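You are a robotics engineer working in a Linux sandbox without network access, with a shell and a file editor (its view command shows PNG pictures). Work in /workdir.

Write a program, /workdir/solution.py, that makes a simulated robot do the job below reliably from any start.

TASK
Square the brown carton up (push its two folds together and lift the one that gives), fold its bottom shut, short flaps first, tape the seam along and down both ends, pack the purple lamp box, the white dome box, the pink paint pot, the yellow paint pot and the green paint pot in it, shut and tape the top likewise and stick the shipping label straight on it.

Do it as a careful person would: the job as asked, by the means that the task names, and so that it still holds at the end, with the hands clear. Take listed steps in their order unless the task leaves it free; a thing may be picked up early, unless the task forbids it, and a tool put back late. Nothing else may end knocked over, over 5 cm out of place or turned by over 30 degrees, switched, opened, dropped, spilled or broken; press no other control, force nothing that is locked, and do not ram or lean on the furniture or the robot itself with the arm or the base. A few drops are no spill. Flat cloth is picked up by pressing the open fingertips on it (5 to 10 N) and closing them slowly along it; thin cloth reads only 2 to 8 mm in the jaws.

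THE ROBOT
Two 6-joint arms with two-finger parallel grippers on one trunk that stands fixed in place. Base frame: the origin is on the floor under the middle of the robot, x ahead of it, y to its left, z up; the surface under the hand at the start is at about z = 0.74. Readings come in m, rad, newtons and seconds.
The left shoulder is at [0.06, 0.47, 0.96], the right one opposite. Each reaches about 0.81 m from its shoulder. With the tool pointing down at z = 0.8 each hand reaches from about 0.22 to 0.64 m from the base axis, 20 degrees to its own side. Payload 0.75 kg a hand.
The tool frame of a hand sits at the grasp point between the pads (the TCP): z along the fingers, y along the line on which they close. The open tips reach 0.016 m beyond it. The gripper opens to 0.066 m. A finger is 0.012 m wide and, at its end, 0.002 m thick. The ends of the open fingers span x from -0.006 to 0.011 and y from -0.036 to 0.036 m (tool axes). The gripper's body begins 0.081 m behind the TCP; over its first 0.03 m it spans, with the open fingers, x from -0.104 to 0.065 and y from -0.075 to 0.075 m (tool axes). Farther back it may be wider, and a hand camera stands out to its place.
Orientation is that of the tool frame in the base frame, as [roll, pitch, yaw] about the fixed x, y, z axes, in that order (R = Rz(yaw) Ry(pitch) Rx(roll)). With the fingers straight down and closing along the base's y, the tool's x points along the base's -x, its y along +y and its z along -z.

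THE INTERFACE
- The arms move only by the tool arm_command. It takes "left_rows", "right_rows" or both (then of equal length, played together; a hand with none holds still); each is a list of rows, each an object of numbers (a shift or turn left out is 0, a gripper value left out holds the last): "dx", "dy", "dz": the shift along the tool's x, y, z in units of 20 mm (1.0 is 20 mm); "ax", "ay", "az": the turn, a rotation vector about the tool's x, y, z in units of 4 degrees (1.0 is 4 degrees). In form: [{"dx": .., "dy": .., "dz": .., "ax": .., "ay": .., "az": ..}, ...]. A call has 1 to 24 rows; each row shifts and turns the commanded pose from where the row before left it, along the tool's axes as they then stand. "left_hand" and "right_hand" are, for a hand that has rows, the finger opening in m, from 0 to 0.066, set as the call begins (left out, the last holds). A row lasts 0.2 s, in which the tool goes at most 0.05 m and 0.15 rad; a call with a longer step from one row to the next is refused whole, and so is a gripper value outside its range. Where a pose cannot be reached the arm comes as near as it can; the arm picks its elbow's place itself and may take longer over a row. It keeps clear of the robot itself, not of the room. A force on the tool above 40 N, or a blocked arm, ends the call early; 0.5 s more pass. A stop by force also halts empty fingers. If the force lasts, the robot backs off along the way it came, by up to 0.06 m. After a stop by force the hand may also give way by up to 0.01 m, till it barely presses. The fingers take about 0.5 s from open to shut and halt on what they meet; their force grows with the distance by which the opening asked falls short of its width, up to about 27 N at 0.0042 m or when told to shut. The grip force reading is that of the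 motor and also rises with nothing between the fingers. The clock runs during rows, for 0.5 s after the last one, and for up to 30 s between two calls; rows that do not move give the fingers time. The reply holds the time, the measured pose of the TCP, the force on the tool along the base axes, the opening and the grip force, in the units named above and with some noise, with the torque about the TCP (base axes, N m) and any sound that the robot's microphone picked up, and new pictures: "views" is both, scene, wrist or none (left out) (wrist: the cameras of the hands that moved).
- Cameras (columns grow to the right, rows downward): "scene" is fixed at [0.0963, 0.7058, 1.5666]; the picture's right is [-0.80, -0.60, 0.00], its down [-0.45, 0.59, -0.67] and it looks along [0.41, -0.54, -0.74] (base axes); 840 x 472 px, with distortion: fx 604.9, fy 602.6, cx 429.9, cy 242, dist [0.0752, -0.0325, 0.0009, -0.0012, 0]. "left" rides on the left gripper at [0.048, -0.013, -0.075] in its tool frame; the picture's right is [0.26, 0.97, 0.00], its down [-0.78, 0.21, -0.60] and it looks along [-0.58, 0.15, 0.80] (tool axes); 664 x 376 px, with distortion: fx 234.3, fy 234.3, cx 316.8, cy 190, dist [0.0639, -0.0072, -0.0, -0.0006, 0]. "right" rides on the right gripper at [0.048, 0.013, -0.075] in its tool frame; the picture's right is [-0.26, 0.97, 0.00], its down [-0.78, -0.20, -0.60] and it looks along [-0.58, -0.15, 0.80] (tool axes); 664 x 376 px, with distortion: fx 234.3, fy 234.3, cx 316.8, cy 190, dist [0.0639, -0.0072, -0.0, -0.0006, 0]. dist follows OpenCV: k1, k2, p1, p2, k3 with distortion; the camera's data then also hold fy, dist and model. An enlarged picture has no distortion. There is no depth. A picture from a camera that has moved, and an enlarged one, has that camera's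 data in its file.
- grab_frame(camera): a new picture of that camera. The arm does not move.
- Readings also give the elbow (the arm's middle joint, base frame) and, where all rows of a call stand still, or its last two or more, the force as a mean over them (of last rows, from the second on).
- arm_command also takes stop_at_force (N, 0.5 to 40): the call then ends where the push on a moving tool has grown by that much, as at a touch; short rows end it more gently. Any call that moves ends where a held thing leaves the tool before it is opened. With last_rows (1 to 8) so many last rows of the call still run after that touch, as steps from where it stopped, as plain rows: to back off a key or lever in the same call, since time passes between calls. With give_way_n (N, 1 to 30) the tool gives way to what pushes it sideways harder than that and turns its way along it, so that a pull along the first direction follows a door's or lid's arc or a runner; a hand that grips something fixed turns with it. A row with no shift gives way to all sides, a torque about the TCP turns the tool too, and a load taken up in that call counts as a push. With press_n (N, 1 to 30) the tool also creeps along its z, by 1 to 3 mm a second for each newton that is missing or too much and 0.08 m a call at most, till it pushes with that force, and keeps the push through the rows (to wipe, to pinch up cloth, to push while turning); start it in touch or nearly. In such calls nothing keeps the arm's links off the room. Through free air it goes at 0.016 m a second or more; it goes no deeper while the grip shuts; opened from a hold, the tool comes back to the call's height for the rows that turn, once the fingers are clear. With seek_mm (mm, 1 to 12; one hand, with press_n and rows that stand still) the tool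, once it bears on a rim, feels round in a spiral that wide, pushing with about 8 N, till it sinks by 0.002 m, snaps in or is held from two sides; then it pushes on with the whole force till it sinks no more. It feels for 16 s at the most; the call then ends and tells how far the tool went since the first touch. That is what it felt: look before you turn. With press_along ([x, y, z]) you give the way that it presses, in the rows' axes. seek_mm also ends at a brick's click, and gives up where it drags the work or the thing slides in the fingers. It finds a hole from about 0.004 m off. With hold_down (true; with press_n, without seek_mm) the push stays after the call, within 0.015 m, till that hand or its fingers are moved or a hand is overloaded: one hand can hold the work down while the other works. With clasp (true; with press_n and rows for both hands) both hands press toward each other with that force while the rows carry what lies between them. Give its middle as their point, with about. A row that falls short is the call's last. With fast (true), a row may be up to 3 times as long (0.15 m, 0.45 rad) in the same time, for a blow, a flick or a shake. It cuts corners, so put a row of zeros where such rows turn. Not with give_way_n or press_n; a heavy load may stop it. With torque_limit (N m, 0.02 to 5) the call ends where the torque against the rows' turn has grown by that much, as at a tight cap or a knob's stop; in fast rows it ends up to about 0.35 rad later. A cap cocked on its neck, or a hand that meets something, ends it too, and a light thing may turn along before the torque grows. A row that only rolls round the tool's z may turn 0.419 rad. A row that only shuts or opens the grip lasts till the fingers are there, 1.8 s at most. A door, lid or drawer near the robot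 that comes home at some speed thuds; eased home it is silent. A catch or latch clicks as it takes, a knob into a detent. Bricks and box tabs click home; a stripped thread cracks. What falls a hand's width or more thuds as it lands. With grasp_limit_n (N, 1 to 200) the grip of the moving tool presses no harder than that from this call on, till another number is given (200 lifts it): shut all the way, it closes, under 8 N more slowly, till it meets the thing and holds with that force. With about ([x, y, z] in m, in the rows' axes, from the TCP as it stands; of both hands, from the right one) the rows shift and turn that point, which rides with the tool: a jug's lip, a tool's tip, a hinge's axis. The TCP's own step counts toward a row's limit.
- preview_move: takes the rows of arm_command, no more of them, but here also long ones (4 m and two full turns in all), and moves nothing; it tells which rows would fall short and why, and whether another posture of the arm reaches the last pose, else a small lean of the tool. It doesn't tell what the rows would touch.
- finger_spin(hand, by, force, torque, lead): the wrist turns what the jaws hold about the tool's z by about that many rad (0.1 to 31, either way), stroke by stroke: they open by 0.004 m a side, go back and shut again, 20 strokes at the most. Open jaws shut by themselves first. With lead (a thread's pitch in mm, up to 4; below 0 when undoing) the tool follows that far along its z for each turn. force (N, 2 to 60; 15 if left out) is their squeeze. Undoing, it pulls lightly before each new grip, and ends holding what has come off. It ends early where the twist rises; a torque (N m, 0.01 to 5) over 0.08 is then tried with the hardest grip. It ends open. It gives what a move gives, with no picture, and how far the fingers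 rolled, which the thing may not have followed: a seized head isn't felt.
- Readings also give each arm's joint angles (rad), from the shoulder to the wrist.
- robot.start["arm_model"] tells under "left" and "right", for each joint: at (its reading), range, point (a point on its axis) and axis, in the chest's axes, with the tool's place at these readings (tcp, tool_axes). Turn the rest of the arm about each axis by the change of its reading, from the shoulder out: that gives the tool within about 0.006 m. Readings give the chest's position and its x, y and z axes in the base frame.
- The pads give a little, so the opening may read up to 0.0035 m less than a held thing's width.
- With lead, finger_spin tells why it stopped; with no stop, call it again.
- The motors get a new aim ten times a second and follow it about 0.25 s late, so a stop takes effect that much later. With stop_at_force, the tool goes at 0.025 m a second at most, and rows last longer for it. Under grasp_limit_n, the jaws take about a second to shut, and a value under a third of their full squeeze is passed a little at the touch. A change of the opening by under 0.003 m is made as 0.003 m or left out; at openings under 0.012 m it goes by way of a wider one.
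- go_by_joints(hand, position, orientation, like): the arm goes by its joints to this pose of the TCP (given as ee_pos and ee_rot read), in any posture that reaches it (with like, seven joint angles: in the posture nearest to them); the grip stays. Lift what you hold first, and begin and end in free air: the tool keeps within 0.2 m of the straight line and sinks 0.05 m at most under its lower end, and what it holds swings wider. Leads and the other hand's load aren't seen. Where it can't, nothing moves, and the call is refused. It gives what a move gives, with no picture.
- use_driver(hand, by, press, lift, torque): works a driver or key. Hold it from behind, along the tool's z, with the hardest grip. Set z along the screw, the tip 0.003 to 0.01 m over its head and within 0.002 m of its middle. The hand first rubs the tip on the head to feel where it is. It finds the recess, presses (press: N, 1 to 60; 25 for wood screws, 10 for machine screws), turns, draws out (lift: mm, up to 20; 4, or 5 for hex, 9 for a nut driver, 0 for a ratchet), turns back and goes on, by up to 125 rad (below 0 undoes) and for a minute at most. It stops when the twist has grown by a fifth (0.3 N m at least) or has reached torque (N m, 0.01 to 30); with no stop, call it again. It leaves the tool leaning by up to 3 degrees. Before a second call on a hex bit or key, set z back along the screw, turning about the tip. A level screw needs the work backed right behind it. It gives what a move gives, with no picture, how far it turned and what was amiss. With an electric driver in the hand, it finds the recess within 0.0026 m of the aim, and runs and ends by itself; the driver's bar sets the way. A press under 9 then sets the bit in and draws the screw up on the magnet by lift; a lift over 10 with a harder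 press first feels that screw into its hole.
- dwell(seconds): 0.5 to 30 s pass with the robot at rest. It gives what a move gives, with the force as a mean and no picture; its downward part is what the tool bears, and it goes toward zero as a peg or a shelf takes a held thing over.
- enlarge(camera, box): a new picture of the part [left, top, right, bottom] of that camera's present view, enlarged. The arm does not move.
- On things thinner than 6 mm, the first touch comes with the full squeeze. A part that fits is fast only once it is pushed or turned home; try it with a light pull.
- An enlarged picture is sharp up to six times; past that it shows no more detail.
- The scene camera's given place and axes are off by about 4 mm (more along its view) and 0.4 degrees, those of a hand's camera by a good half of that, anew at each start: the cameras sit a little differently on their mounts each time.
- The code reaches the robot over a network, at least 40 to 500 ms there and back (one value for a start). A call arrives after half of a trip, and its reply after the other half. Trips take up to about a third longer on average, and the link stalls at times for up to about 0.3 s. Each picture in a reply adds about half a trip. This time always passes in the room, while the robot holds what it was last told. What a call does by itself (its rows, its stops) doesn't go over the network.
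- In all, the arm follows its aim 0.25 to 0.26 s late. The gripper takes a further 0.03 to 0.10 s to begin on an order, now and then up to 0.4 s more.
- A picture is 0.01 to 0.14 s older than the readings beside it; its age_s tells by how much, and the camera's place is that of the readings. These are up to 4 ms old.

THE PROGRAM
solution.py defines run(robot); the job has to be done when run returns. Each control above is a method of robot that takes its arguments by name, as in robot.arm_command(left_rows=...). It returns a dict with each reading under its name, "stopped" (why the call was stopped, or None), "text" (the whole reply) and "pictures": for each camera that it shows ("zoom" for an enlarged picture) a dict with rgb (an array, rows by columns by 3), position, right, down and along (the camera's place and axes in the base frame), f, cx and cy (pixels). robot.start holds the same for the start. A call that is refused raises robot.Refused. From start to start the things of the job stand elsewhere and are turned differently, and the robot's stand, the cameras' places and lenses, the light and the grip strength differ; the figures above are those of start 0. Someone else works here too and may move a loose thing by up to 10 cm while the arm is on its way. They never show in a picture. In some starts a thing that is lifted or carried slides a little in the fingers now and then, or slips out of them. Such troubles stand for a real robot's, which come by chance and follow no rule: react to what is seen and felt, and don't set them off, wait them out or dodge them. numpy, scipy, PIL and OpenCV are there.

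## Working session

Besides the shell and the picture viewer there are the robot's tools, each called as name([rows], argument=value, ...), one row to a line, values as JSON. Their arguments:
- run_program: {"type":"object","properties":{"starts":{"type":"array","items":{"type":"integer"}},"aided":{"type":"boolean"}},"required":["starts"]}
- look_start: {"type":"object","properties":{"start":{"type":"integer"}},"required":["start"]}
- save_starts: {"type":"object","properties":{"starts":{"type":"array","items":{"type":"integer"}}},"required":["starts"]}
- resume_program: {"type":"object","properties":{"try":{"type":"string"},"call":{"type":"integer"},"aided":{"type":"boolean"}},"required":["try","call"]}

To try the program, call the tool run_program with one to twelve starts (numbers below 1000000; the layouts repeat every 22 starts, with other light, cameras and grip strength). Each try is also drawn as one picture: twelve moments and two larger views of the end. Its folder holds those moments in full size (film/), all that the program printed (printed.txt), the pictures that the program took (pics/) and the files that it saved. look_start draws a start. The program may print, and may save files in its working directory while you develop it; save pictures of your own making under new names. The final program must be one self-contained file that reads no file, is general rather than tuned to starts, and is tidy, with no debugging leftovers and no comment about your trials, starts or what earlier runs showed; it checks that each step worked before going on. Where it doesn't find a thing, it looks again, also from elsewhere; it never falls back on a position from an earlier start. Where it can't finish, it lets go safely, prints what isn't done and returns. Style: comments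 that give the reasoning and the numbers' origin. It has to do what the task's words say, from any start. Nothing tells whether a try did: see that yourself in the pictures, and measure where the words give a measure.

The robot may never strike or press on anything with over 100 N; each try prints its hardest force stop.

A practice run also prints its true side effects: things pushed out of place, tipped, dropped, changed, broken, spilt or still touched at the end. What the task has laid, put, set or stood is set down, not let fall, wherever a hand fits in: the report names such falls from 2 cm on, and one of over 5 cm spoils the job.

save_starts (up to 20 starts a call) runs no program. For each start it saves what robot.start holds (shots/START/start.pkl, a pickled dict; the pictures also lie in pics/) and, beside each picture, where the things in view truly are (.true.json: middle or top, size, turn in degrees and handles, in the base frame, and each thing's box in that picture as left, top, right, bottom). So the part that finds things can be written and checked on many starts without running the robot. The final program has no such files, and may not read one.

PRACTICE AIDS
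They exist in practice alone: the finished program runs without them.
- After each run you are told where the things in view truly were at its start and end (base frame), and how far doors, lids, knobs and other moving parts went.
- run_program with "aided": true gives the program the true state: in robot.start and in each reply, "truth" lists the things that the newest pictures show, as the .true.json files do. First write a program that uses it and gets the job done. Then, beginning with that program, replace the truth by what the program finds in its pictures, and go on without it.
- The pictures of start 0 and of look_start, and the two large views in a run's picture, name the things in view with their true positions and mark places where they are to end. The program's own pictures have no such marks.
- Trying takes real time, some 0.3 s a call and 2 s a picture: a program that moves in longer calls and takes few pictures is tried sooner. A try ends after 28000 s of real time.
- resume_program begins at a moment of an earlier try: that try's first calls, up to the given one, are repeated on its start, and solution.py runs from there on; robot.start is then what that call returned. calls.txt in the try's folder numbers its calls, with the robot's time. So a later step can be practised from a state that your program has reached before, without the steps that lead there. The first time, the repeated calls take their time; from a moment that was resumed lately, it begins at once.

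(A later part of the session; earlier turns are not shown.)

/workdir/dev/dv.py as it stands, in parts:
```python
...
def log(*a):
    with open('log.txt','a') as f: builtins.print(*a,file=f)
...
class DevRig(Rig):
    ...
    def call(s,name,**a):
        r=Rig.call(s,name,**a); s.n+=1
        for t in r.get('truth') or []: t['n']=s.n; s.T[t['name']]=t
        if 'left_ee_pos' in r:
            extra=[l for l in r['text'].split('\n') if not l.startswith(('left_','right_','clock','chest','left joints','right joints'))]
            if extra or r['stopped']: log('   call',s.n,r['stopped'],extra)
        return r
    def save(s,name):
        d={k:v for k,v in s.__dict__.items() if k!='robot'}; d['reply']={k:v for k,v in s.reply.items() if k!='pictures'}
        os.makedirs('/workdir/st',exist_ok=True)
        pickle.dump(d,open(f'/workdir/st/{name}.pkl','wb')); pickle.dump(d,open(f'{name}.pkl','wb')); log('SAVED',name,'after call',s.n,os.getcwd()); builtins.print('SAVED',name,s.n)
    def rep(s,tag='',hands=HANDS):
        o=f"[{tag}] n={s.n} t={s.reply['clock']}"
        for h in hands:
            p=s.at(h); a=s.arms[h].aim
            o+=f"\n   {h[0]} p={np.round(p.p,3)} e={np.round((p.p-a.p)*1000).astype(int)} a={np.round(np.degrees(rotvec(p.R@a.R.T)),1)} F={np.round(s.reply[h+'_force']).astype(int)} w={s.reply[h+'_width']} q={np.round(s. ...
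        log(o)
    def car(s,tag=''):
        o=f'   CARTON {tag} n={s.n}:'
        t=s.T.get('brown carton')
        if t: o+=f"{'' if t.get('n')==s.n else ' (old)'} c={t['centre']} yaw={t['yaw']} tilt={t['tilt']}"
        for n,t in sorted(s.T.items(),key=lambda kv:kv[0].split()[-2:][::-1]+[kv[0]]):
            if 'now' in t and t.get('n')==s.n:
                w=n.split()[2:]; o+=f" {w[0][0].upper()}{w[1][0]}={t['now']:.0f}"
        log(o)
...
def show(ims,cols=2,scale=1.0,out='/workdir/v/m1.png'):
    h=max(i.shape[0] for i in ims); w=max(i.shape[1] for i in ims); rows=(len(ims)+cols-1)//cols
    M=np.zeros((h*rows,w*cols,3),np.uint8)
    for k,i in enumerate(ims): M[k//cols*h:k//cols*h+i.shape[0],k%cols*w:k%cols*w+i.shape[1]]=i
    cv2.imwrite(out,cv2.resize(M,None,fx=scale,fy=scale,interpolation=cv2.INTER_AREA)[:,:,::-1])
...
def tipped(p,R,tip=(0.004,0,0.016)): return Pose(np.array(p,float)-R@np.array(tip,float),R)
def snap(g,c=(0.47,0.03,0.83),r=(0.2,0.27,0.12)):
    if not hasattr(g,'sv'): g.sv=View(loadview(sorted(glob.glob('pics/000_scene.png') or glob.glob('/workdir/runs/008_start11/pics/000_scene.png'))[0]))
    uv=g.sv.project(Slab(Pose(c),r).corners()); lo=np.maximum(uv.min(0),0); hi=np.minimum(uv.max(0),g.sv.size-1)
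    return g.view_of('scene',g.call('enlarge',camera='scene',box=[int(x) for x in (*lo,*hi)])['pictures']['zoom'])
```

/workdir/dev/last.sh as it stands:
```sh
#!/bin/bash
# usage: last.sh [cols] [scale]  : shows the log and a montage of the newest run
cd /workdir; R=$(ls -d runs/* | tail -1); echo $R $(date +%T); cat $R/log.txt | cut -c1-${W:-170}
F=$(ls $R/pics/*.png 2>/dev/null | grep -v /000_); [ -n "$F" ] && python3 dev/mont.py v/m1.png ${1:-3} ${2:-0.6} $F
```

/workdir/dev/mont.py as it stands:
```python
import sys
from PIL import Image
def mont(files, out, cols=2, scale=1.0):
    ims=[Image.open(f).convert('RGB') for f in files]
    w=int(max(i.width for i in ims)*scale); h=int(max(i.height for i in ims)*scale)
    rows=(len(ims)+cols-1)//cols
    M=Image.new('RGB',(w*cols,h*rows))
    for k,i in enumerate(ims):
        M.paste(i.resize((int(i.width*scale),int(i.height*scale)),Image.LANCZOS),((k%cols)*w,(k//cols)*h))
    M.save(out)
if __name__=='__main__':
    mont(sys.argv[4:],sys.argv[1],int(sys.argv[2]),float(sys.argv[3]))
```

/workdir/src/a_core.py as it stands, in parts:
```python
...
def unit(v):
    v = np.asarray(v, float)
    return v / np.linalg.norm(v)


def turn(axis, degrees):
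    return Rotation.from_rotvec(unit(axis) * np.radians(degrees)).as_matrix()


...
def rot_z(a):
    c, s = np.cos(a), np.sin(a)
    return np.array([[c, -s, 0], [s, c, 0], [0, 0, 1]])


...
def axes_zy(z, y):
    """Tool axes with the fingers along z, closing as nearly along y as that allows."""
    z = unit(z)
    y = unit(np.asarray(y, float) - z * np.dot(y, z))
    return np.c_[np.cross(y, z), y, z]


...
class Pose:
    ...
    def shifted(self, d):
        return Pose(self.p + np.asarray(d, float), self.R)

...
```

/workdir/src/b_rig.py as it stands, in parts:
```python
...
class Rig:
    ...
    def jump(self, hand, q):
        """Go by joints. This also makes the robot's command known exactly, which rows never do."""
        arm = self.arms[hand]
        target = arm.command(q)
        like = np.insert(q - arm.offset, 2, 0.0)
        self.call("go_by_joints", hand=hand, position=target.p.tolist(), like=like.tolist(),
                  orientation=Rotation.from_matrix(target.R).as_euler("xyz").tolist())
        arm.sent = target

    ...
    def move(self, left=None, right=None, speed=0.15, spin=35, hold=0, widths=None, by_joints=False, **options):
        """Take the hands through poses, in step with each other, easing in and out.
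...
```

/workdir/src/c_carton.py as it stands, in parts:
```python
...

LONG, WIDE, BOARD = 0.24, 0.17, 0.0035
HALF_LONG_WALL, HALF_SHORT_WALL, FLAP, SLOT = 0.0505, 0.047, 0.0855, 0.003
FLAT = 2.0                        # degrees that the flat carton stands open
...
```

View /workdir/start0/pics/000_scene.png

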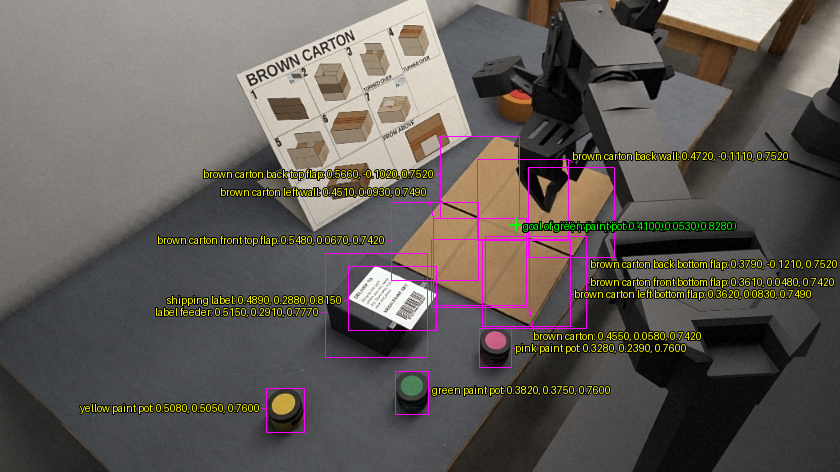

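```bash
cd /workdir
cat > solution.py <<'E'
import sys; sys.path.insert(0,'/workdir/dev')
from dv import *
def run(robot):
    g=DevRig(robot,'/workdir/st/cal.pkl'); x=0.481; y0=-0.003
    RL=axes_zy(turn(X,-8)@-Z,-X); RR=axes_zy(turn(X,20)@-Z,X)
    L=lambda y,z,Q=RL: tipped([x,y+y0,z],Q,(0.010,0,0.016)); R=lambda y,z,Q=RR: tipped([x,y+y0,z],Q,(0.010,0,0.016))
    g.move(L(0.22,0.85),R(-0.22,0.85),by_joints=True,widths={'left':0.05,'right':0.05})
    g.move(L(0.22,0.741),R(-0.22,0.744),speed=0.08); g.rep()
    g.move(L(0.205,0.741),R(-0.195,0.744),speed=0.03); g.rep('in'); g.car(); snap(g)
    for a in (6,12,25,40,60):
        t=np.radians(a); p=vec(-0.035-0.17*np.cos(t),0.7435+0.17*np.sin(t)); d=unit(vec(0.205,0.7435)-p)
        p=p+d*0.008-0.004*vec(np.sin(t),np.cos(t))
        g.move(right=R(*p,turn(X,a*0.4)@RR),speed=0.04); g.rep(f'a{a}'); g.car()
        if a in (25,60): snap(g)
    g.save('sq')
E
```

```text
(no output)
```

resume_program(try="008_start11", call=19, aided=true)

```text
start 11: the program ran to its end; ended at 74 s after 11 calls; force stops 0; side effects: parcel right is still touched; parcel left is still touched; picture: runs/011_start11/film.png
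truly, at the start (base frame, m): brown carton middle [0.48, 0.085, 0.742], turned -90.0 degrees; purple lamp box middle [0.445, -0.481, 0.756], turned 147.0 degrees; brown carton inside top [0.435, 0.085, 0.828], turned -90.0 degrees; white dome box middle [0.313, -0.424, 0.76], turned 169.0 degrees; pink paint pot middle [0.404, 0.252, 0.76], turned 4.0 degrees; yellow paint pot middle [0.43, 0.347, 0.76], turned -136.0 degrees; green paint pot middle [0.457, 0.494, 0.76], turned -67.0 degrees; shipping label middle [0.555, 0.34, 0.815], turned -90.0 degrees; brown carton back bottom flap middle [0.386, -0.085, 0.752], turned to 0.0 degrees (shut 90.0, open 0.0); brown carton left bottom flap middle [0.39, 0.12, 0.749], turned to 0.0 degrees (shut 90.0, open 0.0); label feeder middle [0.581, 0.34, 0.777], turned -90.0 degrees; brown carton right bottom flap middle [0.39, -0.12, 0.745], turned to -0.0 degrees (shut 90.0, open 0.0); brown carton left wall middle [0.48, 0.12, 0.749], turned to 2.0 degrees (shut 90.0, open 0.0); brown carton front bottom flap middle [0.386, 0.085, 0.742], turned to 0.0 degrees (shut 90.0, open 0.0); brown carton back wall middle [0.48, -0.085, 0.752], turned to 178.0 degrees (shut 90.0, open 0.0); brown carton right wall middle [0.48, -0.12, 0.745], turned to 2.0 degrees (shut 90.0, open 0.0)
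truly, at the end (base frame, m): brown carton middle [0.489, 0.108, 0.789], turned -88.0 degrees; purple lamp box middle [0.445, -0.481, 0.756], turned 147.0 degrees; brown carton inside top [0.443, 0.14, 0.868], turned -88.0 degrees; white dome box middle [0.313, -0.424, 0.76], turned 169.0 degrees; pink paint pot middle [0.404, 0.252, 0.76], turned 4.0 degrees; yellow paint pot middle [0.43, 0.347, 0.76], turned -136.0 degrees; green paint pot middle [0.457, 0.494, 0.76], turned -67.0 degrees; shipping label middle [0.555, 0.34, 0.815], turned -90.0 degrees; brown carton left wall middle [0.488, 0.143, 0.781], turned to 2.0 degrees (shut 90.0, open 0.0); brown carton right wall middle [0.497, -0.08, 0.872], turned to 2.0 degrees (shut 90.0, open 0.0); brown carton left top flap middle [0.578, 0.147, 0.781], turned to 0.0 degrees (shut 90.0, open 0.0); brown carton left bottom flap middle [0.398, 0.139, 0.781], turned to 0.0 degrees (shut 90.0, open 0.0); brown carton right bottom flap middle [0.408, -0.083, 0.872], turned to -0.0 degrees (shut 90.0, open 0.0); brown carton right top flap middle [0.587, -0.076, 0.872], turned to -0.0 degrees (shut 90.0, open 0.0); brown carton back wall middle [0.496, -0.045, 0.865], turned to 178.0 degrees (shut 90.0, open 0.0); label feeder middle [0.581, 0.34, 0.777], turned -90.0 degrees
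truly, parts that move: brown carton back bottom flap turns from 90 (shut) to 0 (open) degrees: 0 at the start, 0 to 0 on the way, 0 at the end; brown carton left bottom flap turns from 90 (shut) to 0 (open) degrees: 0 at the start, 0 to 0 on the way, 0 at the end; brown carton right bottom flap turns from 90 (shut) to 0 (open) degrees: -0 at the start, -0 to -0 on the way, -0 at the end; brown carton left wall turns from 90 (shut) to 0 (open) degrees: 2 at the start, 2 to 2 on the way, 2 at the end; brown carton front bottom flap turns from 90 (shut) to 0 (open) degrees: 0 at the start, 0 to 0 on the way, 0 at the end; brown carton back wall turns from 90 (shut) to 0 (open) degrees: 178 at the start, 178 to 178 on the way, 178 at the end; brown carton right wall turns from 90 (shut) to 0 (open) degrees: 2 at the start, 2 to 2 on the way, 2 at the end; brown carton left top flap turns from 90 (shut) to 0 (open) degrees: 0 at the start, 0 to 0 on the way, 0 at the end
SAVED sq 30
```

```bash
cd /workdir; dev/last.sh 3 0.6
```

```text
runs/011_start11 06:21:51
[] n=21 t=61.0
   l p=[0.48  0.229 0.757] e=[-1  0  1] a=[-0.1  0.1 -0.4] F=[1 1 6] w=0.05 q=[0.47 0.72 1.55 0.17 0.82 1.92]
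   r p=[ 0.478 -0.238  0.757] e=[-3  0  1] a=[-0.1  0.1  0.3] F=[-2 -2  2] w=0.05 q=[0.37 0.68 1.66 0.5  0.73 1.57]
[in] n=22 t=63.0
   l p=[0.481 0.218 0.756] e=[0 4 1] a=[0.2 0.2 0. ] F=[-6  7  3] w=0.05 q=[0.49 0.73 1.52 0.16 0.83 1.95]
   r p=[ 0.48  -0.215  0.756] e=[-1 -2  1] a=[-0.2  0.1 -0.1] F=[-5 -4  2] w=0.05 q=[0.42 0.71 1.61 0.48 0.74 1.65]
   CARTON  n=22: c=[0.479, 0.09, 0.742] yaw=-90.0 tilt=0 Lb=0 Rb=-0 Lt=0 Rt=-0 Bw=178 Lw=2 Rw=2
[a6] n=24 t=64.8
   l p=[0.481 0.217 0.756] e=[0 3 1] a=[0.2 0.1 0. ] F=[-6  4  3] w=0.05 q=[0.49 0.73 1.52 0.16 0.83 1.96]
   r p=[ 0.48  -0.217  0.767] e=[-1 -2 -1] a=[-0.4  0.4 -0. ] F=[ 5  3 -5] w=0.05 q=[0.4  0.69 1.63 0.53 0.75 1.59]
   CARTON  n=24: c=[0.479, 0.089, 0.745] yaw=-90.0 tilt=2 Lb=0 Rb=-0 Lt=0 Rt=-0 Bw=178 Lw=2 Rw=2
[a12] n=25 t=66.4
   l p=[0.482 0.216 0.756] e=[1 2 1] a=[0.2 0.1 0.2] F=[-4  4  3] w=0.05 q=[0.49 0.73 1.52 0.16 0.83 1.96]
   r p=[ 0.481 -0.216  0.782] e=[ 0 -3 -2] a=[-0.3  0.3  0. ] F=[ 5  2 -3] w=0.05 q=[0.39 0.65 1.64 0.58 0.78 1.55]
   CARTON  n=25: c=[0.48, 0.089, 0.75] yaw=-90.0 tilt=4 Lb=0 Rb=-0 Lt=0 Rt=-0 Bw=178 Lw=2 Rw=2
[a25] n=26 t=68.4
   l p=[0.483 0.217 0.757] e=[2 3 1] a=[ 0.2 -0.   0.3] F=[-5  5  3] w=0.05 q=[0.49 0.73 1.51 0.16 0.83 1.96]
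   r p=[ 0.482 -0.211  0.815] e=[ 1 -9 -4] a=[-0.8  0.1 -0.1] F=[ 3 -4 -2] w=0.05 q=[0.36 0.59 1.65 0.67 0.83 1.49]
   CARTON  n=26: c=[0.48, 0.09, 0.76] yaw=-89.0 tilt=9 Lb=0 Rb=-0 Ft=0 Lt=0 Rt=-0 Bw=178 Lw=2 Rw=2
[a40] n=28 t=71.1
   l p=[0.483 0.221 0.756] e=[2 6 0] a=[0.6 0.2 0.8] F=[-5  8 10] w=0.05 q=[0.49 0.74 1.51 0.16 0.84 1.97]
   r p=[ 0.487 -0.199  0.853] e=[  6 -18  -2] a=[-1.4 -0.6  0. ] F=[ -2 -17   1] w=0.05 q=[0.36 0.54 1.63 0.75 0.89 1.46]
   CARTON  n=28: c=[0.483, 0.096, 0.772] yaw=-89.0 tilt=15 Lb=0 Rb=-0 Lt=0 Rt=-0 Bw=178 Lw=2 Rw=2
[a60] n=29 t=73.7
   l p=[0.487 0.227 0.756] e=[ 6 13  0] a=[0.9 0.2 1.9] F=[-3 13 12] w=0.0497 q=[0.47 0.74 1.51 0.15 0.84 1.98]
   r p=[ 0.502 -0.172  0.903] e=[ 21 -34  13] a=[-1.1 -2.9 -1.4] F=[ -5 -30   9] w=0.0504 q=[0.36 0.51 1.57 0.89 0.92 1.43]
   CARTON  n=29: c=[0.489, 0.107, 0.788] yaw=-88.0 tilt=23 Lb=0 Rb=-0 Lt=0 Rt=-0 Bw=178 Lw=2 Rw=2
SAVED sq after call 30 /workdir/runs/011_start11
```

View /workdir/v/m1.png

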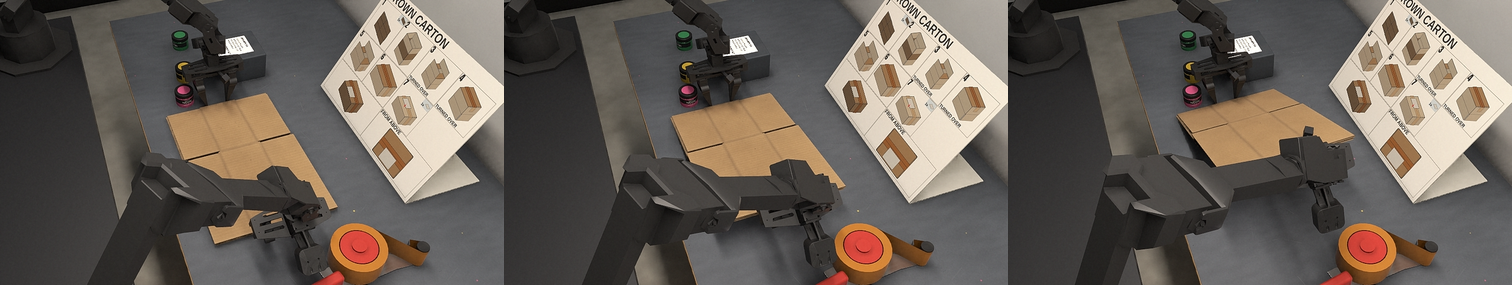

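```bash
cd /workdir; cat > solution.py <<'E'
import sys; sys.path.insert(0,'/workdir/dev')
from dv import *
def run(robot):
    g=DevRig(robot,'/workdir/st/cal.pkl'); x=0.462; y0=-0.003
    RL=axes_zy(turn(X,-22)@-Z,-X); RR=axes_zy(turn(X,12)@-Z,X)
    L=lambda y,z,Q=RL: tipped([x,y+y0,z],Q,(0.010,0,0.016)); R=lambda y,z,Q=RR: tipped([x,y+y0,z],Q,(0.010,0,0.016))
    g.move(L(0.22,0.85),R(-0.22,0.85),by_joints=True,widths={'left':0.03,'right':0.03})
    g.move(L(0.22,0.739),R(-0.22,0.744),speed=0.08); g.rep()
    g.move(L(0.205,0.739),R(-0.20,0.744),speed=0.03); g.rep('in'); g.car(); 
    for d in (0.005,0.01,0.015,0.02,0.025):
        g.move(L(0.205-d,0.739),R(-0.2+d,0.745),speed=0.03); g.rep(f'd{d}'); g.car()
    snap(g)
    for z in (0.005,0.01,0.02,0.03):
        g.move(right=R(-0.2+d,0.745+z),speed=0.04); g.rep(f'z{z}'); g.car()
    snap(g)
    g.save('sq')
E
```

```text
(no output)
```

resume_program(try="008_start11", call=19, aided=true)

```text
start 11: the program crashed; ended at 70 s after 8 calls; force stops 1, the hardest at 40 N; side effects: parcel is still touched; parcel right is still touched; parcel back is still touched; picture: runs/012_start11/film.png
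truly, at the start (base frame, m): brown carton middle [0.48, 0.085, 0.742], turned -90.0 degrees; purple lamp box middle [0.445, -0.481, 0.756], turned 147.0 degrees; brown carton inside top [0.435, 0.085, 0.828], turned -90.0 degrees; white dome box middle [0.313, -0.424, 0.76], turned 169.0 degrees; pink paint pot middle [0.404, 0.252, 0.76], turned 4.0 degrees; yellow paint pot middle [0.43, 0.347, 0.76], turned -136.0 degrees; green paint pot middle [0.457, 0.494, 0.76], turned -67.0 degrees; shipping label middle [0.555, 0.34, 0.815], turned -90.0 degrees; brown carton back bottom flap middle [0.386, -0.085, 0.752], turned to 0.0 degrees (shut 90.0, open 0.0); brown carton left bottom flap middle [0.39, 0.12, 0.749], turned to 0.0 degrees (shut 90.0, open 0.0); label feeder middle [0.581, 0.34, 0.777], turned -90.0 degrees; brown carton right bottom flap middle [0.39, -0.12, 0.745], turned to -0.0 degrees (shut 90.0, open 0.0); brown carton left wall middle [0.48, 0.12, 0.749], turned to 2.0 degrees (shut 90.0, open 0.0); brown carton front bottom flap middle [0.386, 0.085, 0.742], turned to 0.0 degrees (shut 90.0, open 0.0); brown carton back wall middle [0.48, -0.085, 0.752], turned to 178.0 degrees (shut 90.0, open 0.0); brown carton right wall middle [0.48, -0.12, 0.745], turned to 2.0 degrees (shut 90.0, open 0.0)
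truly, at the end (base frame, m): brown carton middle [0.483, 0.089, 0.742], turned -89.0 degrees; purple lamp box middle [0.445, -0.481, 0.756], turned 147.0 degrees; brown carton inside top [0.439, 0.088, 0.829], turned -89.0 degrees; white dome box middle [0.313, -0.424, 0.76], turned 169.0 degrees; pink paint pot middle [0.4, 0.251, 0.76], turned 3.0 degrees; yellow paint pot middle [0.43, 0.347, 0.76], turned -136.0 degrees; green paint pot middle [0.457, 0.494, 0.76], turned -67.0 degrees; shipping label middle [0.555, 0.34, 0.815], turned -90.0 degrees; brown carton left wall middle [0.483, 0.124, 0.749], turned to 2.0 degrees (shut 90.0, open 0.0); brown carton right bottom flap middle [0.397, -0.118, 0.744], turned to -0.0 degrees (shut 90.0, open 0.0); brown carton left bottom flap middle [0.393, 0.123, 0.749], turned to 0.0 degrees (shut 90.0, open 0.0); brown carton back wall middle [0.487, -0.081, 0.751], turned to 178.0 degrees (shut 90.0, open 0.0); brown carton left top flap middle [0.573, 0.126, 0.749], turned to 0.0 degrees (shut 90.0, open 0.0); brown carton right top flap middle [0.577, -0.114, 0.744], turned to -0.0 degrees (shut 90.0, open 0.0); brown carton back bottom flap middle [0.393, -0.083, 0.751], turned to 0.0 degrees (shut 90.0, open 0.0); brown carton front bottom flap middle [0.389, 0.087, 0.742], turned to 0.1 degrees (shut 90.0, open 0.0)
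truly, parts that move: brown carton back bottom flap turns from 90 (shut) to 0 (open) degrees: 0 at the start, 0 to 0 on the way, 0 at the end; brown carton left bottom flap turns from 90 (shut) to 0 (open) degrees: 0 at the start, 0 to 0 on the way, 0 at the end; brown carton right bottom flap turns from 90 (shut) to 0 (open) degrees: -0 at the start, -0 to -0 on the way, -0 at the end; brown carton left wall turns from 90 (shut) to 0 (open) degrees: 2 at the start, 2 to 2 on the way, 2 at the end; brown carton front bottom flap turns from 90 (shut) to 0 (open) degrees: 0 at the start, 0 to 0.1 on the way, 0.1 at the end; brown carton back wall turns from 90 (shut) to 0 (open) degrees: 178 at the start, 178 to 178 on the way, 178 at the end; brown carton right wall turns from 90 (shut) to 0 (open) degrees: 2 at the start, 2 to 2 on the way, 2 at the end; brown carton left top flap turns from 90 (shut) to 0 (open) degrees: 0 at the start, 0 to 0 on the way, 0 at the end
Traceback (most recent call last):
  File "solution.py", line 11, in run
    g.move(L(0.205-d,0.739),R(-0.2+d,0.745),speed=0.03); g.rep(f'd{d}'); g.car()
    ~~~~~~^^^^^^^^^^^^^^^^^^^^^^^^^^^^^^^^^^^^^^^^^^^^^
  File "/workdir/src/b_rig.py", line 152, in move
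    return self.play(tracks, widths, **options)
           ~~~~~~~~~^^^^^^^^^^^^^^^^^^^^^^^^^^^
  File "/workdir/src/b_rig.py", line 118, in play
    self.after_stop(tracks, reply)
    ~~~~~~~~~~~~~~~^^^^^^^^^^^^^^^
  File "/workdir/src/b_rig.py", line 125, in after_stop
    raise Trouble(f"a move was stopped ({reply['stopped']})")
dv.Trouble: a move was stopped (stopped in row 3 (left hand): the force on the tool passed its limit at 40 N (the readings are from after the stop); the commanded pose is now the measured one)
```

```bash
cd /workdir; W=120 dev/last.sh 2 0.8
```

```text
runs/012_start11 06:23:56
[] n=21 t=60.8
   l p=[0.463 0.232 0.756] e=[1 0 6] a=[-0.1 -0.3  0. ] F=[-9  7 14] w=0.0308 q=[0.38 0.65 1.74 0.59 0.68 1.5 ]
   r p=[ 0.46  -0.236  0.758] e=[-2  0  0] a=[-0.2  0.2 -0.1] F=[1 0 2] w=0.0301 q=[0.45 0.65 1.69 0.28 0.73 1.82]
[in] n=22 t=62.5
   l p=[0.468 0.226 0.757] e=[6 9 6] a=[ 0.2 -0.7  0.2] F=[-8 14 14] w=0.0304 q=[0.4  0.67 1.71 0.57 0.68 1.54]
   r p=[ 0.461 -0.216  0.758] e=[-1  0  0] a=[-0.3 -0.1  0.2] F=[-5 -3  1] w=0.0301 q=[0.49 0.68 1.64 0.27 0.74 1.87]
   CARTON  n=22: c=[0.48, 0.088, 0.742] yaw=-90.0 tilt=0 Bb=0 Lb=0 Rb=-0 Lt=0 Rt=-0 Bw=178 Lw=2 Rw=2
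[d0.005] n=23 t=64.0
   l p=[0.469 0.221 0.756] e=[7 8 6] a=[ 0.1 -0.8  0.6] F=[-5 10 12] w=0.0301 q=[0.41 0.67 1.7  0.57 0.68 1.55]
   r p=[ 0.462 -0.213  0.757] e=[ 0 -2 -1] a=[-0.5  0.   0.1] F=[-5 -5  0] w=0.0301 q=[0.5  0.68 1.63 0.26 0.75 1.88]
   CARTON  n=23: c=[0.481, 0.09, 0.742] yaw=-89.0 tilt=0 Bb=0 Lb=0 Rb=-0 Lt=0 Rt=-0 Bw=178 Lw=2 Rw=2
[d0.01] n=24 t=65.3
   l p=[0.469 0.22  0.756] e=[ 7 13  6] a=[ 0.3 -0.7  0.8] F=[-11  18  17] w=0.0304 q=[0.41 0.67 1.7  0.56 0.68 1.57]
   r p=[ 0.463 -0.213  0.757] e=[ 1 -7 -2] a=[-0.9  0.2  0.1] F=[-6 -9  2] w=0.0301 q=[0.5  0.69 1.62 0.25 0.76 1.89]
   CARTON  n=24: c=[0.481, 0.09, 0.742] yaw=-89.0 tilt=0 Bb=0 Lb=0 Rb=-0 Lt=0 Rt=-0 Bw=178 Lw=2 Rw=2
[d0.015] n=25 t=66.8
   l p=[0.47  0.22  0.756] e=[ 8 18  6] a=[ 0.5 -0.6  1.1] F=[-14  22  19] w=0.0304 q=[0.41 0.68 1.69 0.55 0.68 1.58]
   r p=[ 0.465 -0.213  0.756] e=[  3 -12  -2] a=[-1.3  0.2  0.1] F=[ -7 -14   5] w=0.0301 q=[0.5  0.69 1.61 0.24 0.77 1.
   CARTON  n=25: c=[0.482, 0.09, 0.742] yaw=-89.0 tilt=0 Bb=0 Lb=0 Rb=-0 Lt=0 Rt=-0 Bw=178 Lw=2 Rw=2
[d0.02] n=26 t=68.2
   l p=[0.471 0.219 0.756] e=[ 9 22  6] a=[ 0.6 -0.4  0.8] F=[-15  27  21] w=0.0304 q=[0.41 0.68 1.68 0.55 0.69 1.58]
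   r p=[ 0.466 -0.214  0.756] e=[  4 -18  -3] a=[-1.7  0.4  0.1] F=[ -8 -20   7] w=0.0301 q=[0.5  0.7  1.6  0.23 0.78 1.
   CARTON  n=26: c=[0.483, 0.089, 0.742] yaw=-89.0 tilt=0 Bb=0 Lb=0 Rb=-0 Lt=0 Rt=-0 Bw=178 Lw=2 Rw=2
   call 27 stopped in row 3 (left hand): the force on the tool passed its limit at 40 N (the readings are from after the
```

```bash
cd /workdir; cat > dev/lay.py <<'E'
import json,glob,sys; sys.path.insert(0,'/workdir/dev')
from dv import *
ims=[]
for s in range(20):
    T={}
    for f in glob.glob(f'shots/{s}/pics/*.true.json'):
        d=json.load(open(f)); d=d['things'] if isinstance(d,dict) and 'things' in d else d
        for t in d: T[t['name']]=t
    im=np.full((300,520,3),255,np.uint8)
    P=lambda p:(int((0.7-p[1])*370),int((0.85-p[0])*370))
    def rect(c,yaw,a,b,col):
        R=rot_z(np.radians(yaw))[:2,:2]; pts=[P(np.array(c[:2])+R@[i*a/2,j*b/2]) for i,j in((1,1),(1,-1),(-1,-1),(-1,1))]
        cv2.polylines(im,[np.array(pts)],True,col,2)
    for x in np.arange(0.2,0.81,0.1): cv2.line(im,P((x,-0.7)),P((x,0.7)),(225,225,225),1)
    for y in np.arange(-0.6,0.61,0.1): cv2.line(im,P((0.1,y)),P((0.85,y)),(225,225,225) if abs(y)>.01 else (150,150,150),1)
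    for n,t in T.items():
        c=t.get('centre')
        if n=='brown carton':
            R=rot_z(np.radians(t['yaw']+90)); rect(np.array(c)-R[:,1]*0.085,t['yaw']+90,0.273,0.41,(170,120,60))
        elif 'pot' in n and 'goal' not in n: cv2.circle(im,P(c),9,{'p':(255,100,160),'y':(220,190,0),'g':(0,150,0)}[n[0]],2)
        elif n=='label feeder': rect(c,t['yaw'],0.12,0.118,(0,0,0))
        elif n=='shipping label': rect(c,t['yaw'],0.076,0.114,(120,120,120))
        elif 'lamp' in n: rect(c,t['yaw'],0.105,0.036,(130,0,200))
        elif 'dome' in n: rect(c,t['yaw'],0.052,0.052,(0,150,200))
        elif 'tape' in n:
            R=rot_z(np.radians(t['yaw'])); rect(np.array(c)+R@[-0.087,-0.017,0],t['yaw'],0.13,0.024,(255,0,0)); cv2.circle(im,P(np.array(c)+R@[0.037,0.009,0]),20,(255,0,0),2); cv2.circle(im,P(np.array(c)+R@[0.1415,-0.05,0]),5,(255,0,0),2)
    cam=json.load(open(f'shots/{s}/pics/000_scene.json'))['position']
    cv2.putText(im,f"{s} cam {np.round(cam,1)}",(5,20),0,0.6,(0,0,0),2); cv2.rectangle(im,(0,0),(519,299),(0,0,0)); ims.append(im)
show(ims,4,0.8)
E
python3 dev/lay.py
```

```text
(no output)
```

View /workdir/v/m1.png

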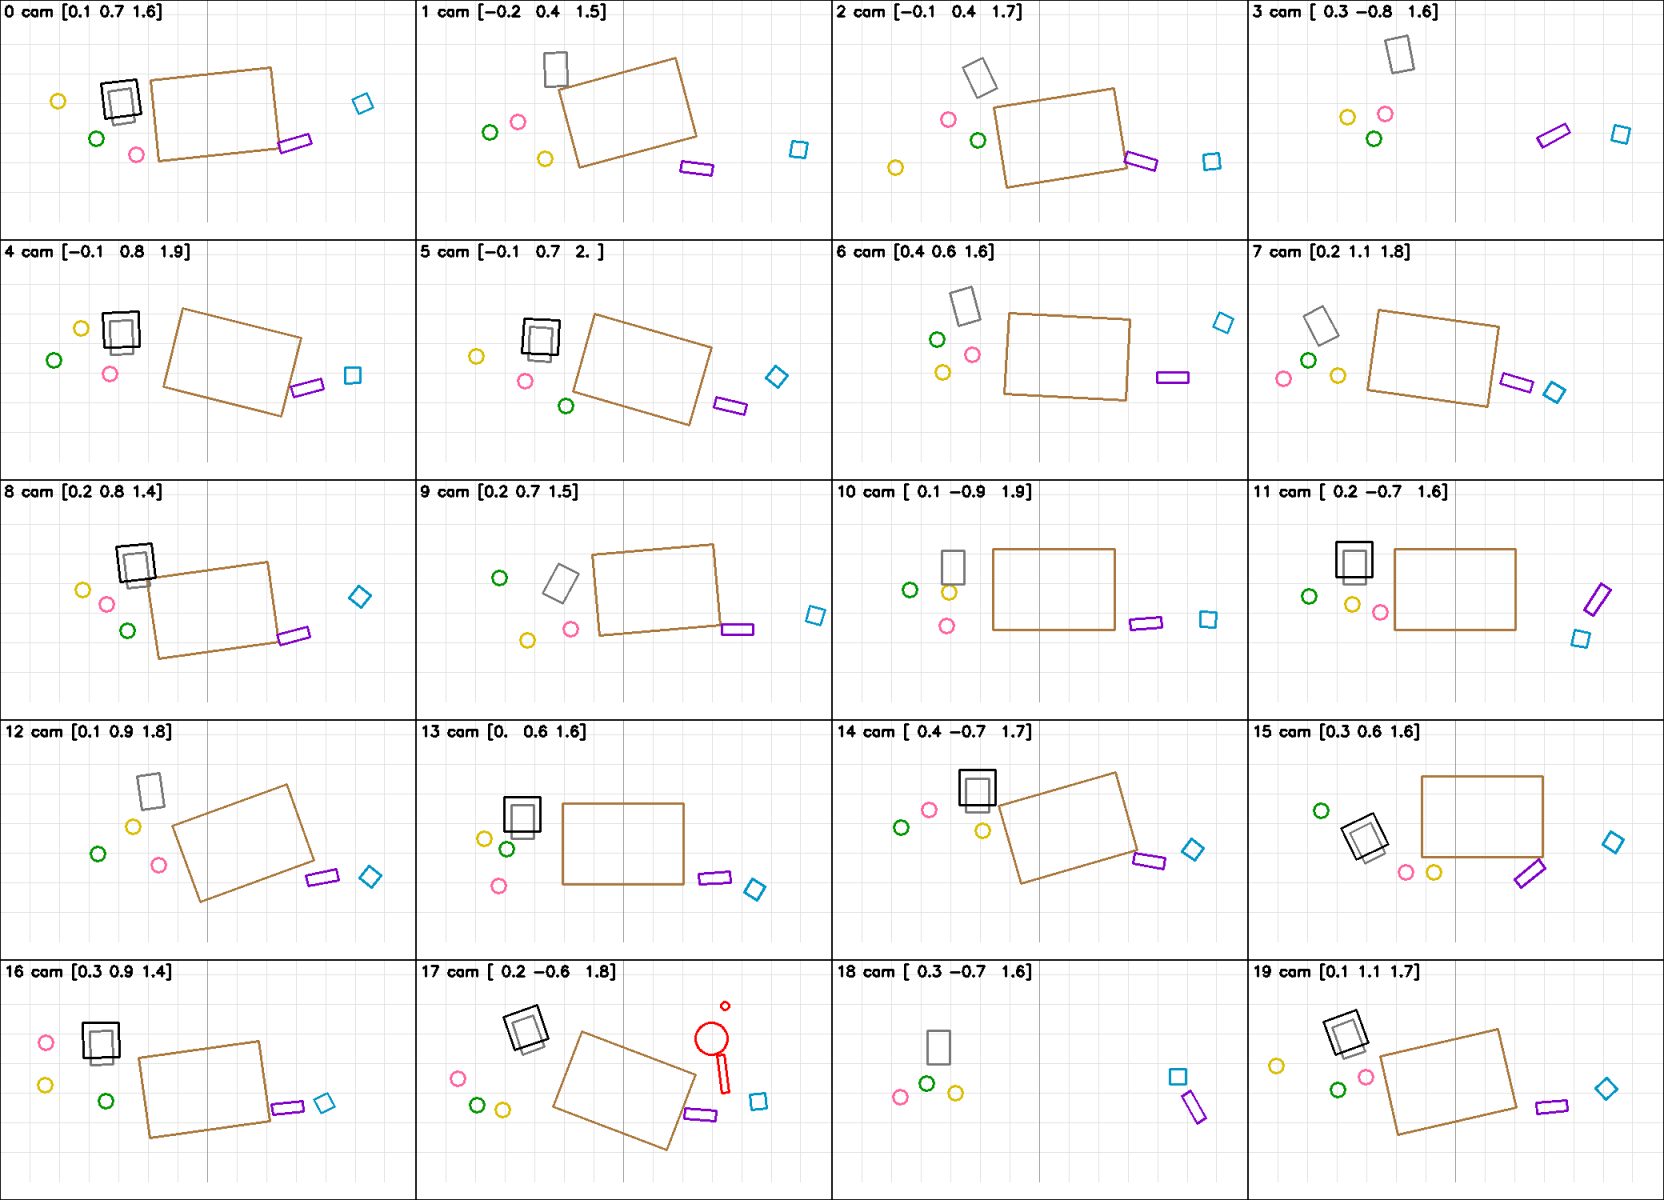

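```bash
cd /workdir; cat > solution.py <<'E'
import sys; sys.path.insert(0,'/workdir/dev')
from dv import *
def run(robot):
    g=DevRig(robot,'/workdir/st/cal.pkl'); x=0.481; y0=-0.003
    RL=axes_zy(turn(X,-16)@-Z,Y); RR=axes_zy(turn(X,20)@-Z,Y)
    L=lambda y,z,Q=RL: tipped([x,y+y0,z],Q,(0.0045,0.033,0.016)); R=lambda y,z,Q=RR: tipped([x,y+y0,z],Q,(0.0045,-0.033,0.016))
    g.move(L(0.22,0.85),R(-0.22,0.85),by_joints=True,widths={'left':0.066,'right':0.066})
    g.move(L(0.22,0.75),R(-0.22,0.75),speed=0.08)
    for z in (0.744,0.741,0.738,0.735):
        g.move(L(0.22,z),R(-0.22,z),speed=0.03); log(z,[g.at(h)((0.0045,s*0.033,0.016)) for h,s in zip(HANDS,(1,-1))])
    g.move(L(0.22,0.743),R(-0.22,0.751),speed=0.03)
    g.move(L(0.207,0.743),R(-0.20,0.751),speed=0.03); g.rep('in'); g.car(); 
    for d in (0.005,0.01,0.015,0.02):
        g.move(L(0.205-d,0.743),R(-0.2+d,0.751),speed=0.03); g.rep(f'd{d}'); g.car();log([g.at(h)((0.0045,s*0.033,0.016)) for h,s in zip(HANDS,(1,-1))])
    snap(g)
    for z in (0.005,0.01,0.02,0.03):
        g.move(right=R(-0.2+d,0.751+z),speed=0.04); g.rep(f'z{z}',['right']); g.car()
    snap(g)
    g.save('sq')
E
```

```text
(no output)
```

resume_program(try="008_start11", call=19, aided=true)

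```text
start 11: the program ran to its end; ended at 81 s after 18 calls; force stops 0; side effects: parcel is still touched; parcel back is still touched; parcel left is still touched; picture: runs/013_start11/film.png
truly, at the start (base frame, m): brown carton middle [0.48, 0.085, 0.742], turned -90.0 degrees; purple lamp box middle [0.445, -0.481, 0.756], turned 147.0 degrees; brown carton inside top [0.435, 0.085, 0.828], turned -90.0 degrees; white dome box middle [0.313, -0.424, 0.76], turned 169.0 degrees; pink paint pot middle [0.404, 0.252, 0.76], turned 4.0 degrees; yellow paint pot middle [0.43, 0.347, 0.76], turned -136.0 degrees; green paint pot middle [0.457, 0.494, 0.76], turned -67.0 degrees; shipping label middle [0.555, 0.34, 0.815], turned -90.0 degrees; brown carton back bottom flap middle [0.386, -0.085, 0.752], turned to 0.0 degrees (shut 90.0, open 0.0); brown carton left bottom flap middle [0.39, 0.12, 0.749], turned to 0.0 degrees (shut 90.0, open 0.0); label feeder middle [0.581, 0.34, 0.777], turned -90.0 degrees; brown carton right bottom flap middle [0.39, -0.12, 0.745], turned to -0.0 degrees (shut 90.0, open 0.0); brown carton left wall middle [0.48, 0.12, 0.749], turned to 2.0 degrees (shut 90.0, open 0.0); brown carton front bottom flap middle [0.386, 0.085, 0.742], turned to 0.0 degrees (shut 90.0, open 0.0); brown carton back wall middle [0.48, -0.085, 0.752], turned to 178.0 degrees (shut 90.0, open 0.0); brown carton right wall middle [0.48, -0.12, 0.745], turned to 2.0 degrees (shut 90.0, open 0.0)
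truly, at the end (base frame, m): brown carton middle [0.487, 0.086, 0.744], turned -90.0 degrees; purple lamp box middle [0.445, -0.481, 0.756], turned 147.0 degrees; brown carton inside top [0.442, 0.088, 0.83], turned -90.0 degrees; white dome box middle [0.313, -0.424, 0.76], turned 169.0 degrees; pink paint pot middle [0.404, 0.252, 0.76], turned 4.0 degrees; yellow paint pot middle [0.43, 0.347, 0.76], turned -136.0 degrees; green paint pot middle [0.457, 0.494, 0.76], turned -67.0 degrees; shipping label middle [0.555, 0.34, 0.815], turned -90.0 degrees; brown carton left wall middle [0.487, 0.123, 0.76], turned to 8.6 degrees (shut 90.0, open 0.0); brown carton right wall middle [0.487, -0.118, 0.76], turned to 8.6 degrees (shut 90.0, open 0.0); brown carton back wall middle [0.487, -0.081, 0.776], turned to 171.4 degrees (shut 90.0, open 0.0); brown carton left top flap middle [0.577, 0.123, 0.76], turned to 0.0 degrees (shut 90.0, open 0.0); brown carton left bottom flap middle [0.397, 0.123, 0.76], turned to 0.0 degrees (shut 90.0, open 0.0); brown carton right top flap middle [0.577, -0.118, 0.76], turned to -0.0 degrees (shut 90.0, open 0.0); brown carton right bottom flap middle [0.397, -0.118, 0.76], turned to -0.0 degrees (shut 90.0, open 0.0); brown carton front top flap middle [0.581, 0.086, 0.744], turned to 0.0 degrees (shut 90.0, open 0.0)
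truly, parts that move: brown carton back bottom flap turns from 90 (shut) to 0 (open) degrees: 0 at the start, 0 to 0 on the way, 0 at the end; brown carton left bottom flap turns from 90 (shut) to 0 (open) degrees: 0 at the start, 0 to 0 on the way, 0 at the end; brown carton right bottom flap turns from 90 (shut) to 0 (open) degrees: -0 at the start, -0 to -0 on the way, -0 at the end; brown carton left wall turns from 90 (shut) to 0 (open) degrees: 2 at the start, 2 to 8.7 on the way, 8.6 at the end; brown carton front bottom flap turns from 90 (shut) to 0 (open) degrees: 0 at the start, 0 to 0 on the way, 0 at the end; brown carton back wall turns from 90 (shut) to 0 (open) degrees: 178 at the start, 171.4 to 178 on the way, 171.4 at the end; brown carton right wall turns from 90 (shut) to 0 (open) degrees: 2 at the start, 2 to 8.7 on the way, 8.6 at the end; brown carton left top flap turns from 90 (shut) to 0 (open) degrees: 0 at the start, 0 to 0 on the way, 0 at the end
SAVED sq 37
```

```bash
cd /workdir; W=120 dev/last.sh 2 0.8
```

```text
runs/013_start11 06:26:42
0.744 [array([0.4799, 0.2171, 0.7442]), array([ 0.4775, -0.2227,  0.7428])]
0.741 [array([0.4782, 0.2171, 0.7403]), array([ 0.4764, -0.2233,  0.7394])]
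0.738 [array([0.4786, 0.217 , 0.7403]), array([ 0.4775, -0.2226,  0.74  ])]
0.735 [array([0.4788, 0.217 , 0.7403]), array([ 0.4779, -0.2231,  0.74  ])]
[in] n=27 t=69.3
   l p=[0.485 0.177 0.767] e=[-1  1 -1] a=[ 0.2  0.1 -0.3] F=[-6  3  2] w=0.0661 q=[0.51 0.75 1.47 0.33 0.82 0.29]
   r p=[ 0.486 -0.178  0.778] e=[ 0 -1  1] a=[-0.2 -0.   0.1] F=[-6 -4  2] w=0.0661 q=[0.48 0.72 1.5  0.43 0.8  0.2 ]
   CARTON  n=27: c=[0.48, 0.088, 0.742] yaw=-90.0 tilt=0 Lb=0 Rb=-0 Ft=0 Lt=0 Rt=-0 Bw=178 Lw=2 Rw=2
[d0.005] n=28 t=70.8
   l p=[0.487 0.177 0.766] e=[ 1  7 -1] a=[0.7 0.3 0.1] F=[-7  9  2] w=0.0661 q=[0.51 0.76 1.45 0.32 0.83 0.31]
   r p=[ 0.487 -0.178  0.776] e=[ 2 -6 -1] a=[-0.5  0.2 -0.3] F=[-6 -8  2] w=0.0661 q=[0.48 0.72 1.49 0.42 0.81 0.21]
   CARTON  n=28: c=[0.481, 0.088, 0.742] yaw=-90.0 tilt=0 Lb=0 Rb=-0 Ft=0 Lt=0 Rt=-0 Bw=178 Lw=2 Rw=2
[array([0.4822, 0.2043, 0.7419]), array([ 0.4826, -0.2041,  0.7504])]
[d0.01] n=29 t=72.2
   l p=[0.489 0.176 0.766] e=[ 4 11 -1] a=[1.  0.2 0.3] F=[-8 11  3] w=0.0661 q=[0.51 0.76 1.44 0.31 0.84 0.32]
   r p=[ 0.49  -0.178  0.777] e=[  4 -11  -1] a=[-0.9  0.1 -0.4] F=[ -8 -11   3] w=0.0661 q=[0.48 0.73 1.48 0.41 0.82 0.
   CARTON  n=29: c=[0.482, 0.087, 0.742] yaw=-90.0 tilt=0 Lb=0 Rb=-0 Ft=0 Lt=0 Rt=-0 Bw=178 Lw=2 Rw=2
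[array([0.4843, 0.2037, 0.7425]), array([ 0.4852, -0.2042,  0.7506])]
[d0.015] n=30 t=73.5
   l p=[0.49  0.175 0.766] e=[ 5 16 -2] a=[1.3 0.3 0.5] F=[-8 14  4] w=0.0661 q=[0.52 0.77 1.42 0.3  0.84 0.33]
   r p=[ 0.491 -0.178  0.776] e=[  6 -15  -1] a=[-1.2  0.1 -0.6] F=[ -7 -14   4] w=0.0661 q=[0.49 0.74 1.47 0.4  0.82 0.
   CARTON  n=30: c=[0.484, 0.087, 0.742] yaw=-90.0 tilt=0 Lb=0 Rb=-0 Ft=0 Lt=0 Rt=-0 Bw=178 Lw=2 Rw=2
[array([0.4854, 0.2031, 0.7418]), array([ 0.4862, -0.2038,  0.7503])]
[d0.02] n=31 t=75.0
   l p=[0.493 0.175 0.766] e=[ 7 20 -2] a=[1.6 0.3 0.8] F=[-11  20   6] w=0.0661 q=[0.52 0.78 1.41 0.29 0.85 0.35]
   r p=[ 0.493 -0.178  0.776] e=[  8 -20  -2] a=[-1.6  0.1 -0.7] F=[ -8 -19   7] w=0.0661 q=[0.49 0.74 1.45 0.39 0.83 0.
   CARTON  n=31: c=[0.487, 0.087, 0.742] yaw=-90.0 tilt=0 Lb=0 Rb=-0 Ft=0 Lt=0 Rt=-0 Bw=178 Lw=2 Rw=2
[array([0.4879, 0.2029, 0.7421]), array([ 0.4886, -0.2039,  0.7501])]
[z0.005] n=33 t=76.6
   r p=[ 0.494 -0.178  0.776] e=[  8 -20  -6] a=[-1.6  0.1 -0.7] F=[  1 -14  -3] w=0.0661 q=[0.49 0.74 1.45 0.39 0.83 0.
   CARTON  n=33: c=[0.487, 0.087, 0.742] yaw=-90.0 tilt=0 Lb=0 Rb=-0 Ft=0 Lt=0 Rt=-0 Bw=178 Lw=2 Rw=2
[z0.01] n=34 t=77.8
   r p=[ 0.493 -0.178  0.781] e=[  7 -20  -7] a=[-1.6  0.3 -0.5] F=[  1 -14  -4] w=0.0661 q=[0.49 0.73 1.45 0.39 0.84 0.
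   CARTON  n=34: c=[0.487, 0.087, 0.742] yaw=-90.0 tilt=0 Lb=0 Rb=-0 Ft=0 Lt=0 Rt=-0 Bw=176 Lw=4 Rw=4
[z0.02] n=35 t=79.2
   r p=[ 0.493 -0.177  0.792] e=[  8 -20  -6] a=[-1.4  0.3 -0.7] F=[  2 -13  -3] w=0.0661 q=[0.49 0.71 1.45 0.38 0.86 0.
   CARTON  n=35: c=[0.487, 0.087, 0.742] yaw=-90.0 tilt=0 Lb=0 Rb=-0 Ft=0 Lt=0 Rt=-0 Bw=173 Lw=7 Rw=7
[z0.03] n=36 t=80.6
   r p=[ 0.492 -0.176  0.801] e=[  7 -19  -6] a=[-1.4  0.3 -0.6] F=[  0 -13  -3] w=0.0661 q=[0.49 0.69 1.45 0.37 0.88 0.
   CARTON  n=36: c=[0.487, 0.086, 0.743] yaw=-90.0 tilt=1 Lb=0 Rb=-0 Ft=0 Lt=0 Rt=-0 Bw=171 Lw=9 Rw=9
SAVED sq after call 37 /workdir/runs/013_start11
```

```bash
cd /workdir; sed -i 's/LONG, WIDE, BOARD = 0.24, 0.17, 0.0035/LONG, WIDE, BOARD = 0.24, 0.17, 0.004/; s/0.0505, 0.047, 0.0855, 0.003/0.051, 0.047, 0.085, 0.003/' src/c_carton.py
cp st/sq.pkl st/sq9.pkl
cat > solution.py <<'E'
import sys; sys.path.insert(0,'/workdir/dev')
from dv import *
def run(robot):
    g=DevRig(robot,'/workdir/st/sq9.pkl'); x=0.484
    def L(y,z,tilt,roll): return tipped([x,y,z],axes_zy(turn(X,-tilt)@-Z,Y)@turn(Z,roll),(-0.001 if roll>45 else 0.0045,0.033,0.016))
    def R(y,z,tilt): return tipped([x,y,z],axes_zy(turn(X,tilt)@-Z,Y),(0.0045,-0.033,0.016))
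    log(L(0,0,16,90).R[:,0])
    for a,yA,tl,roll,sq in ((10,0.203,18,45,0.012),(13,0.203,20,85,0.010),(25,0.20,22,85,0.008),(45,0.17,30,85,0.006),(65,0.13,38,85,0.005)):
        t=np.radians(a); A=vec(yA,0.744); B=A+vec(-0.24-0.17*np.cos(t),0.17*np.sin(t)); d=unit(A-B)
        B=B+d*sq; A=A-vec(sq,0)
        g.move(L(*A,tl,roll),R(*B,20+a*0.4),speed=0.05); g.rep(f'a{a}'); g.car()
        if a in (13,65): snap(g)
    g.save('sq')
    g.move(right=g.right.aim.shifted([0,-0.06,0.03]),speed=0.05); g.car('released'); g.call('dwell',seconds=3); g.car(); snap(g)
E
```

```text
(no output)
```

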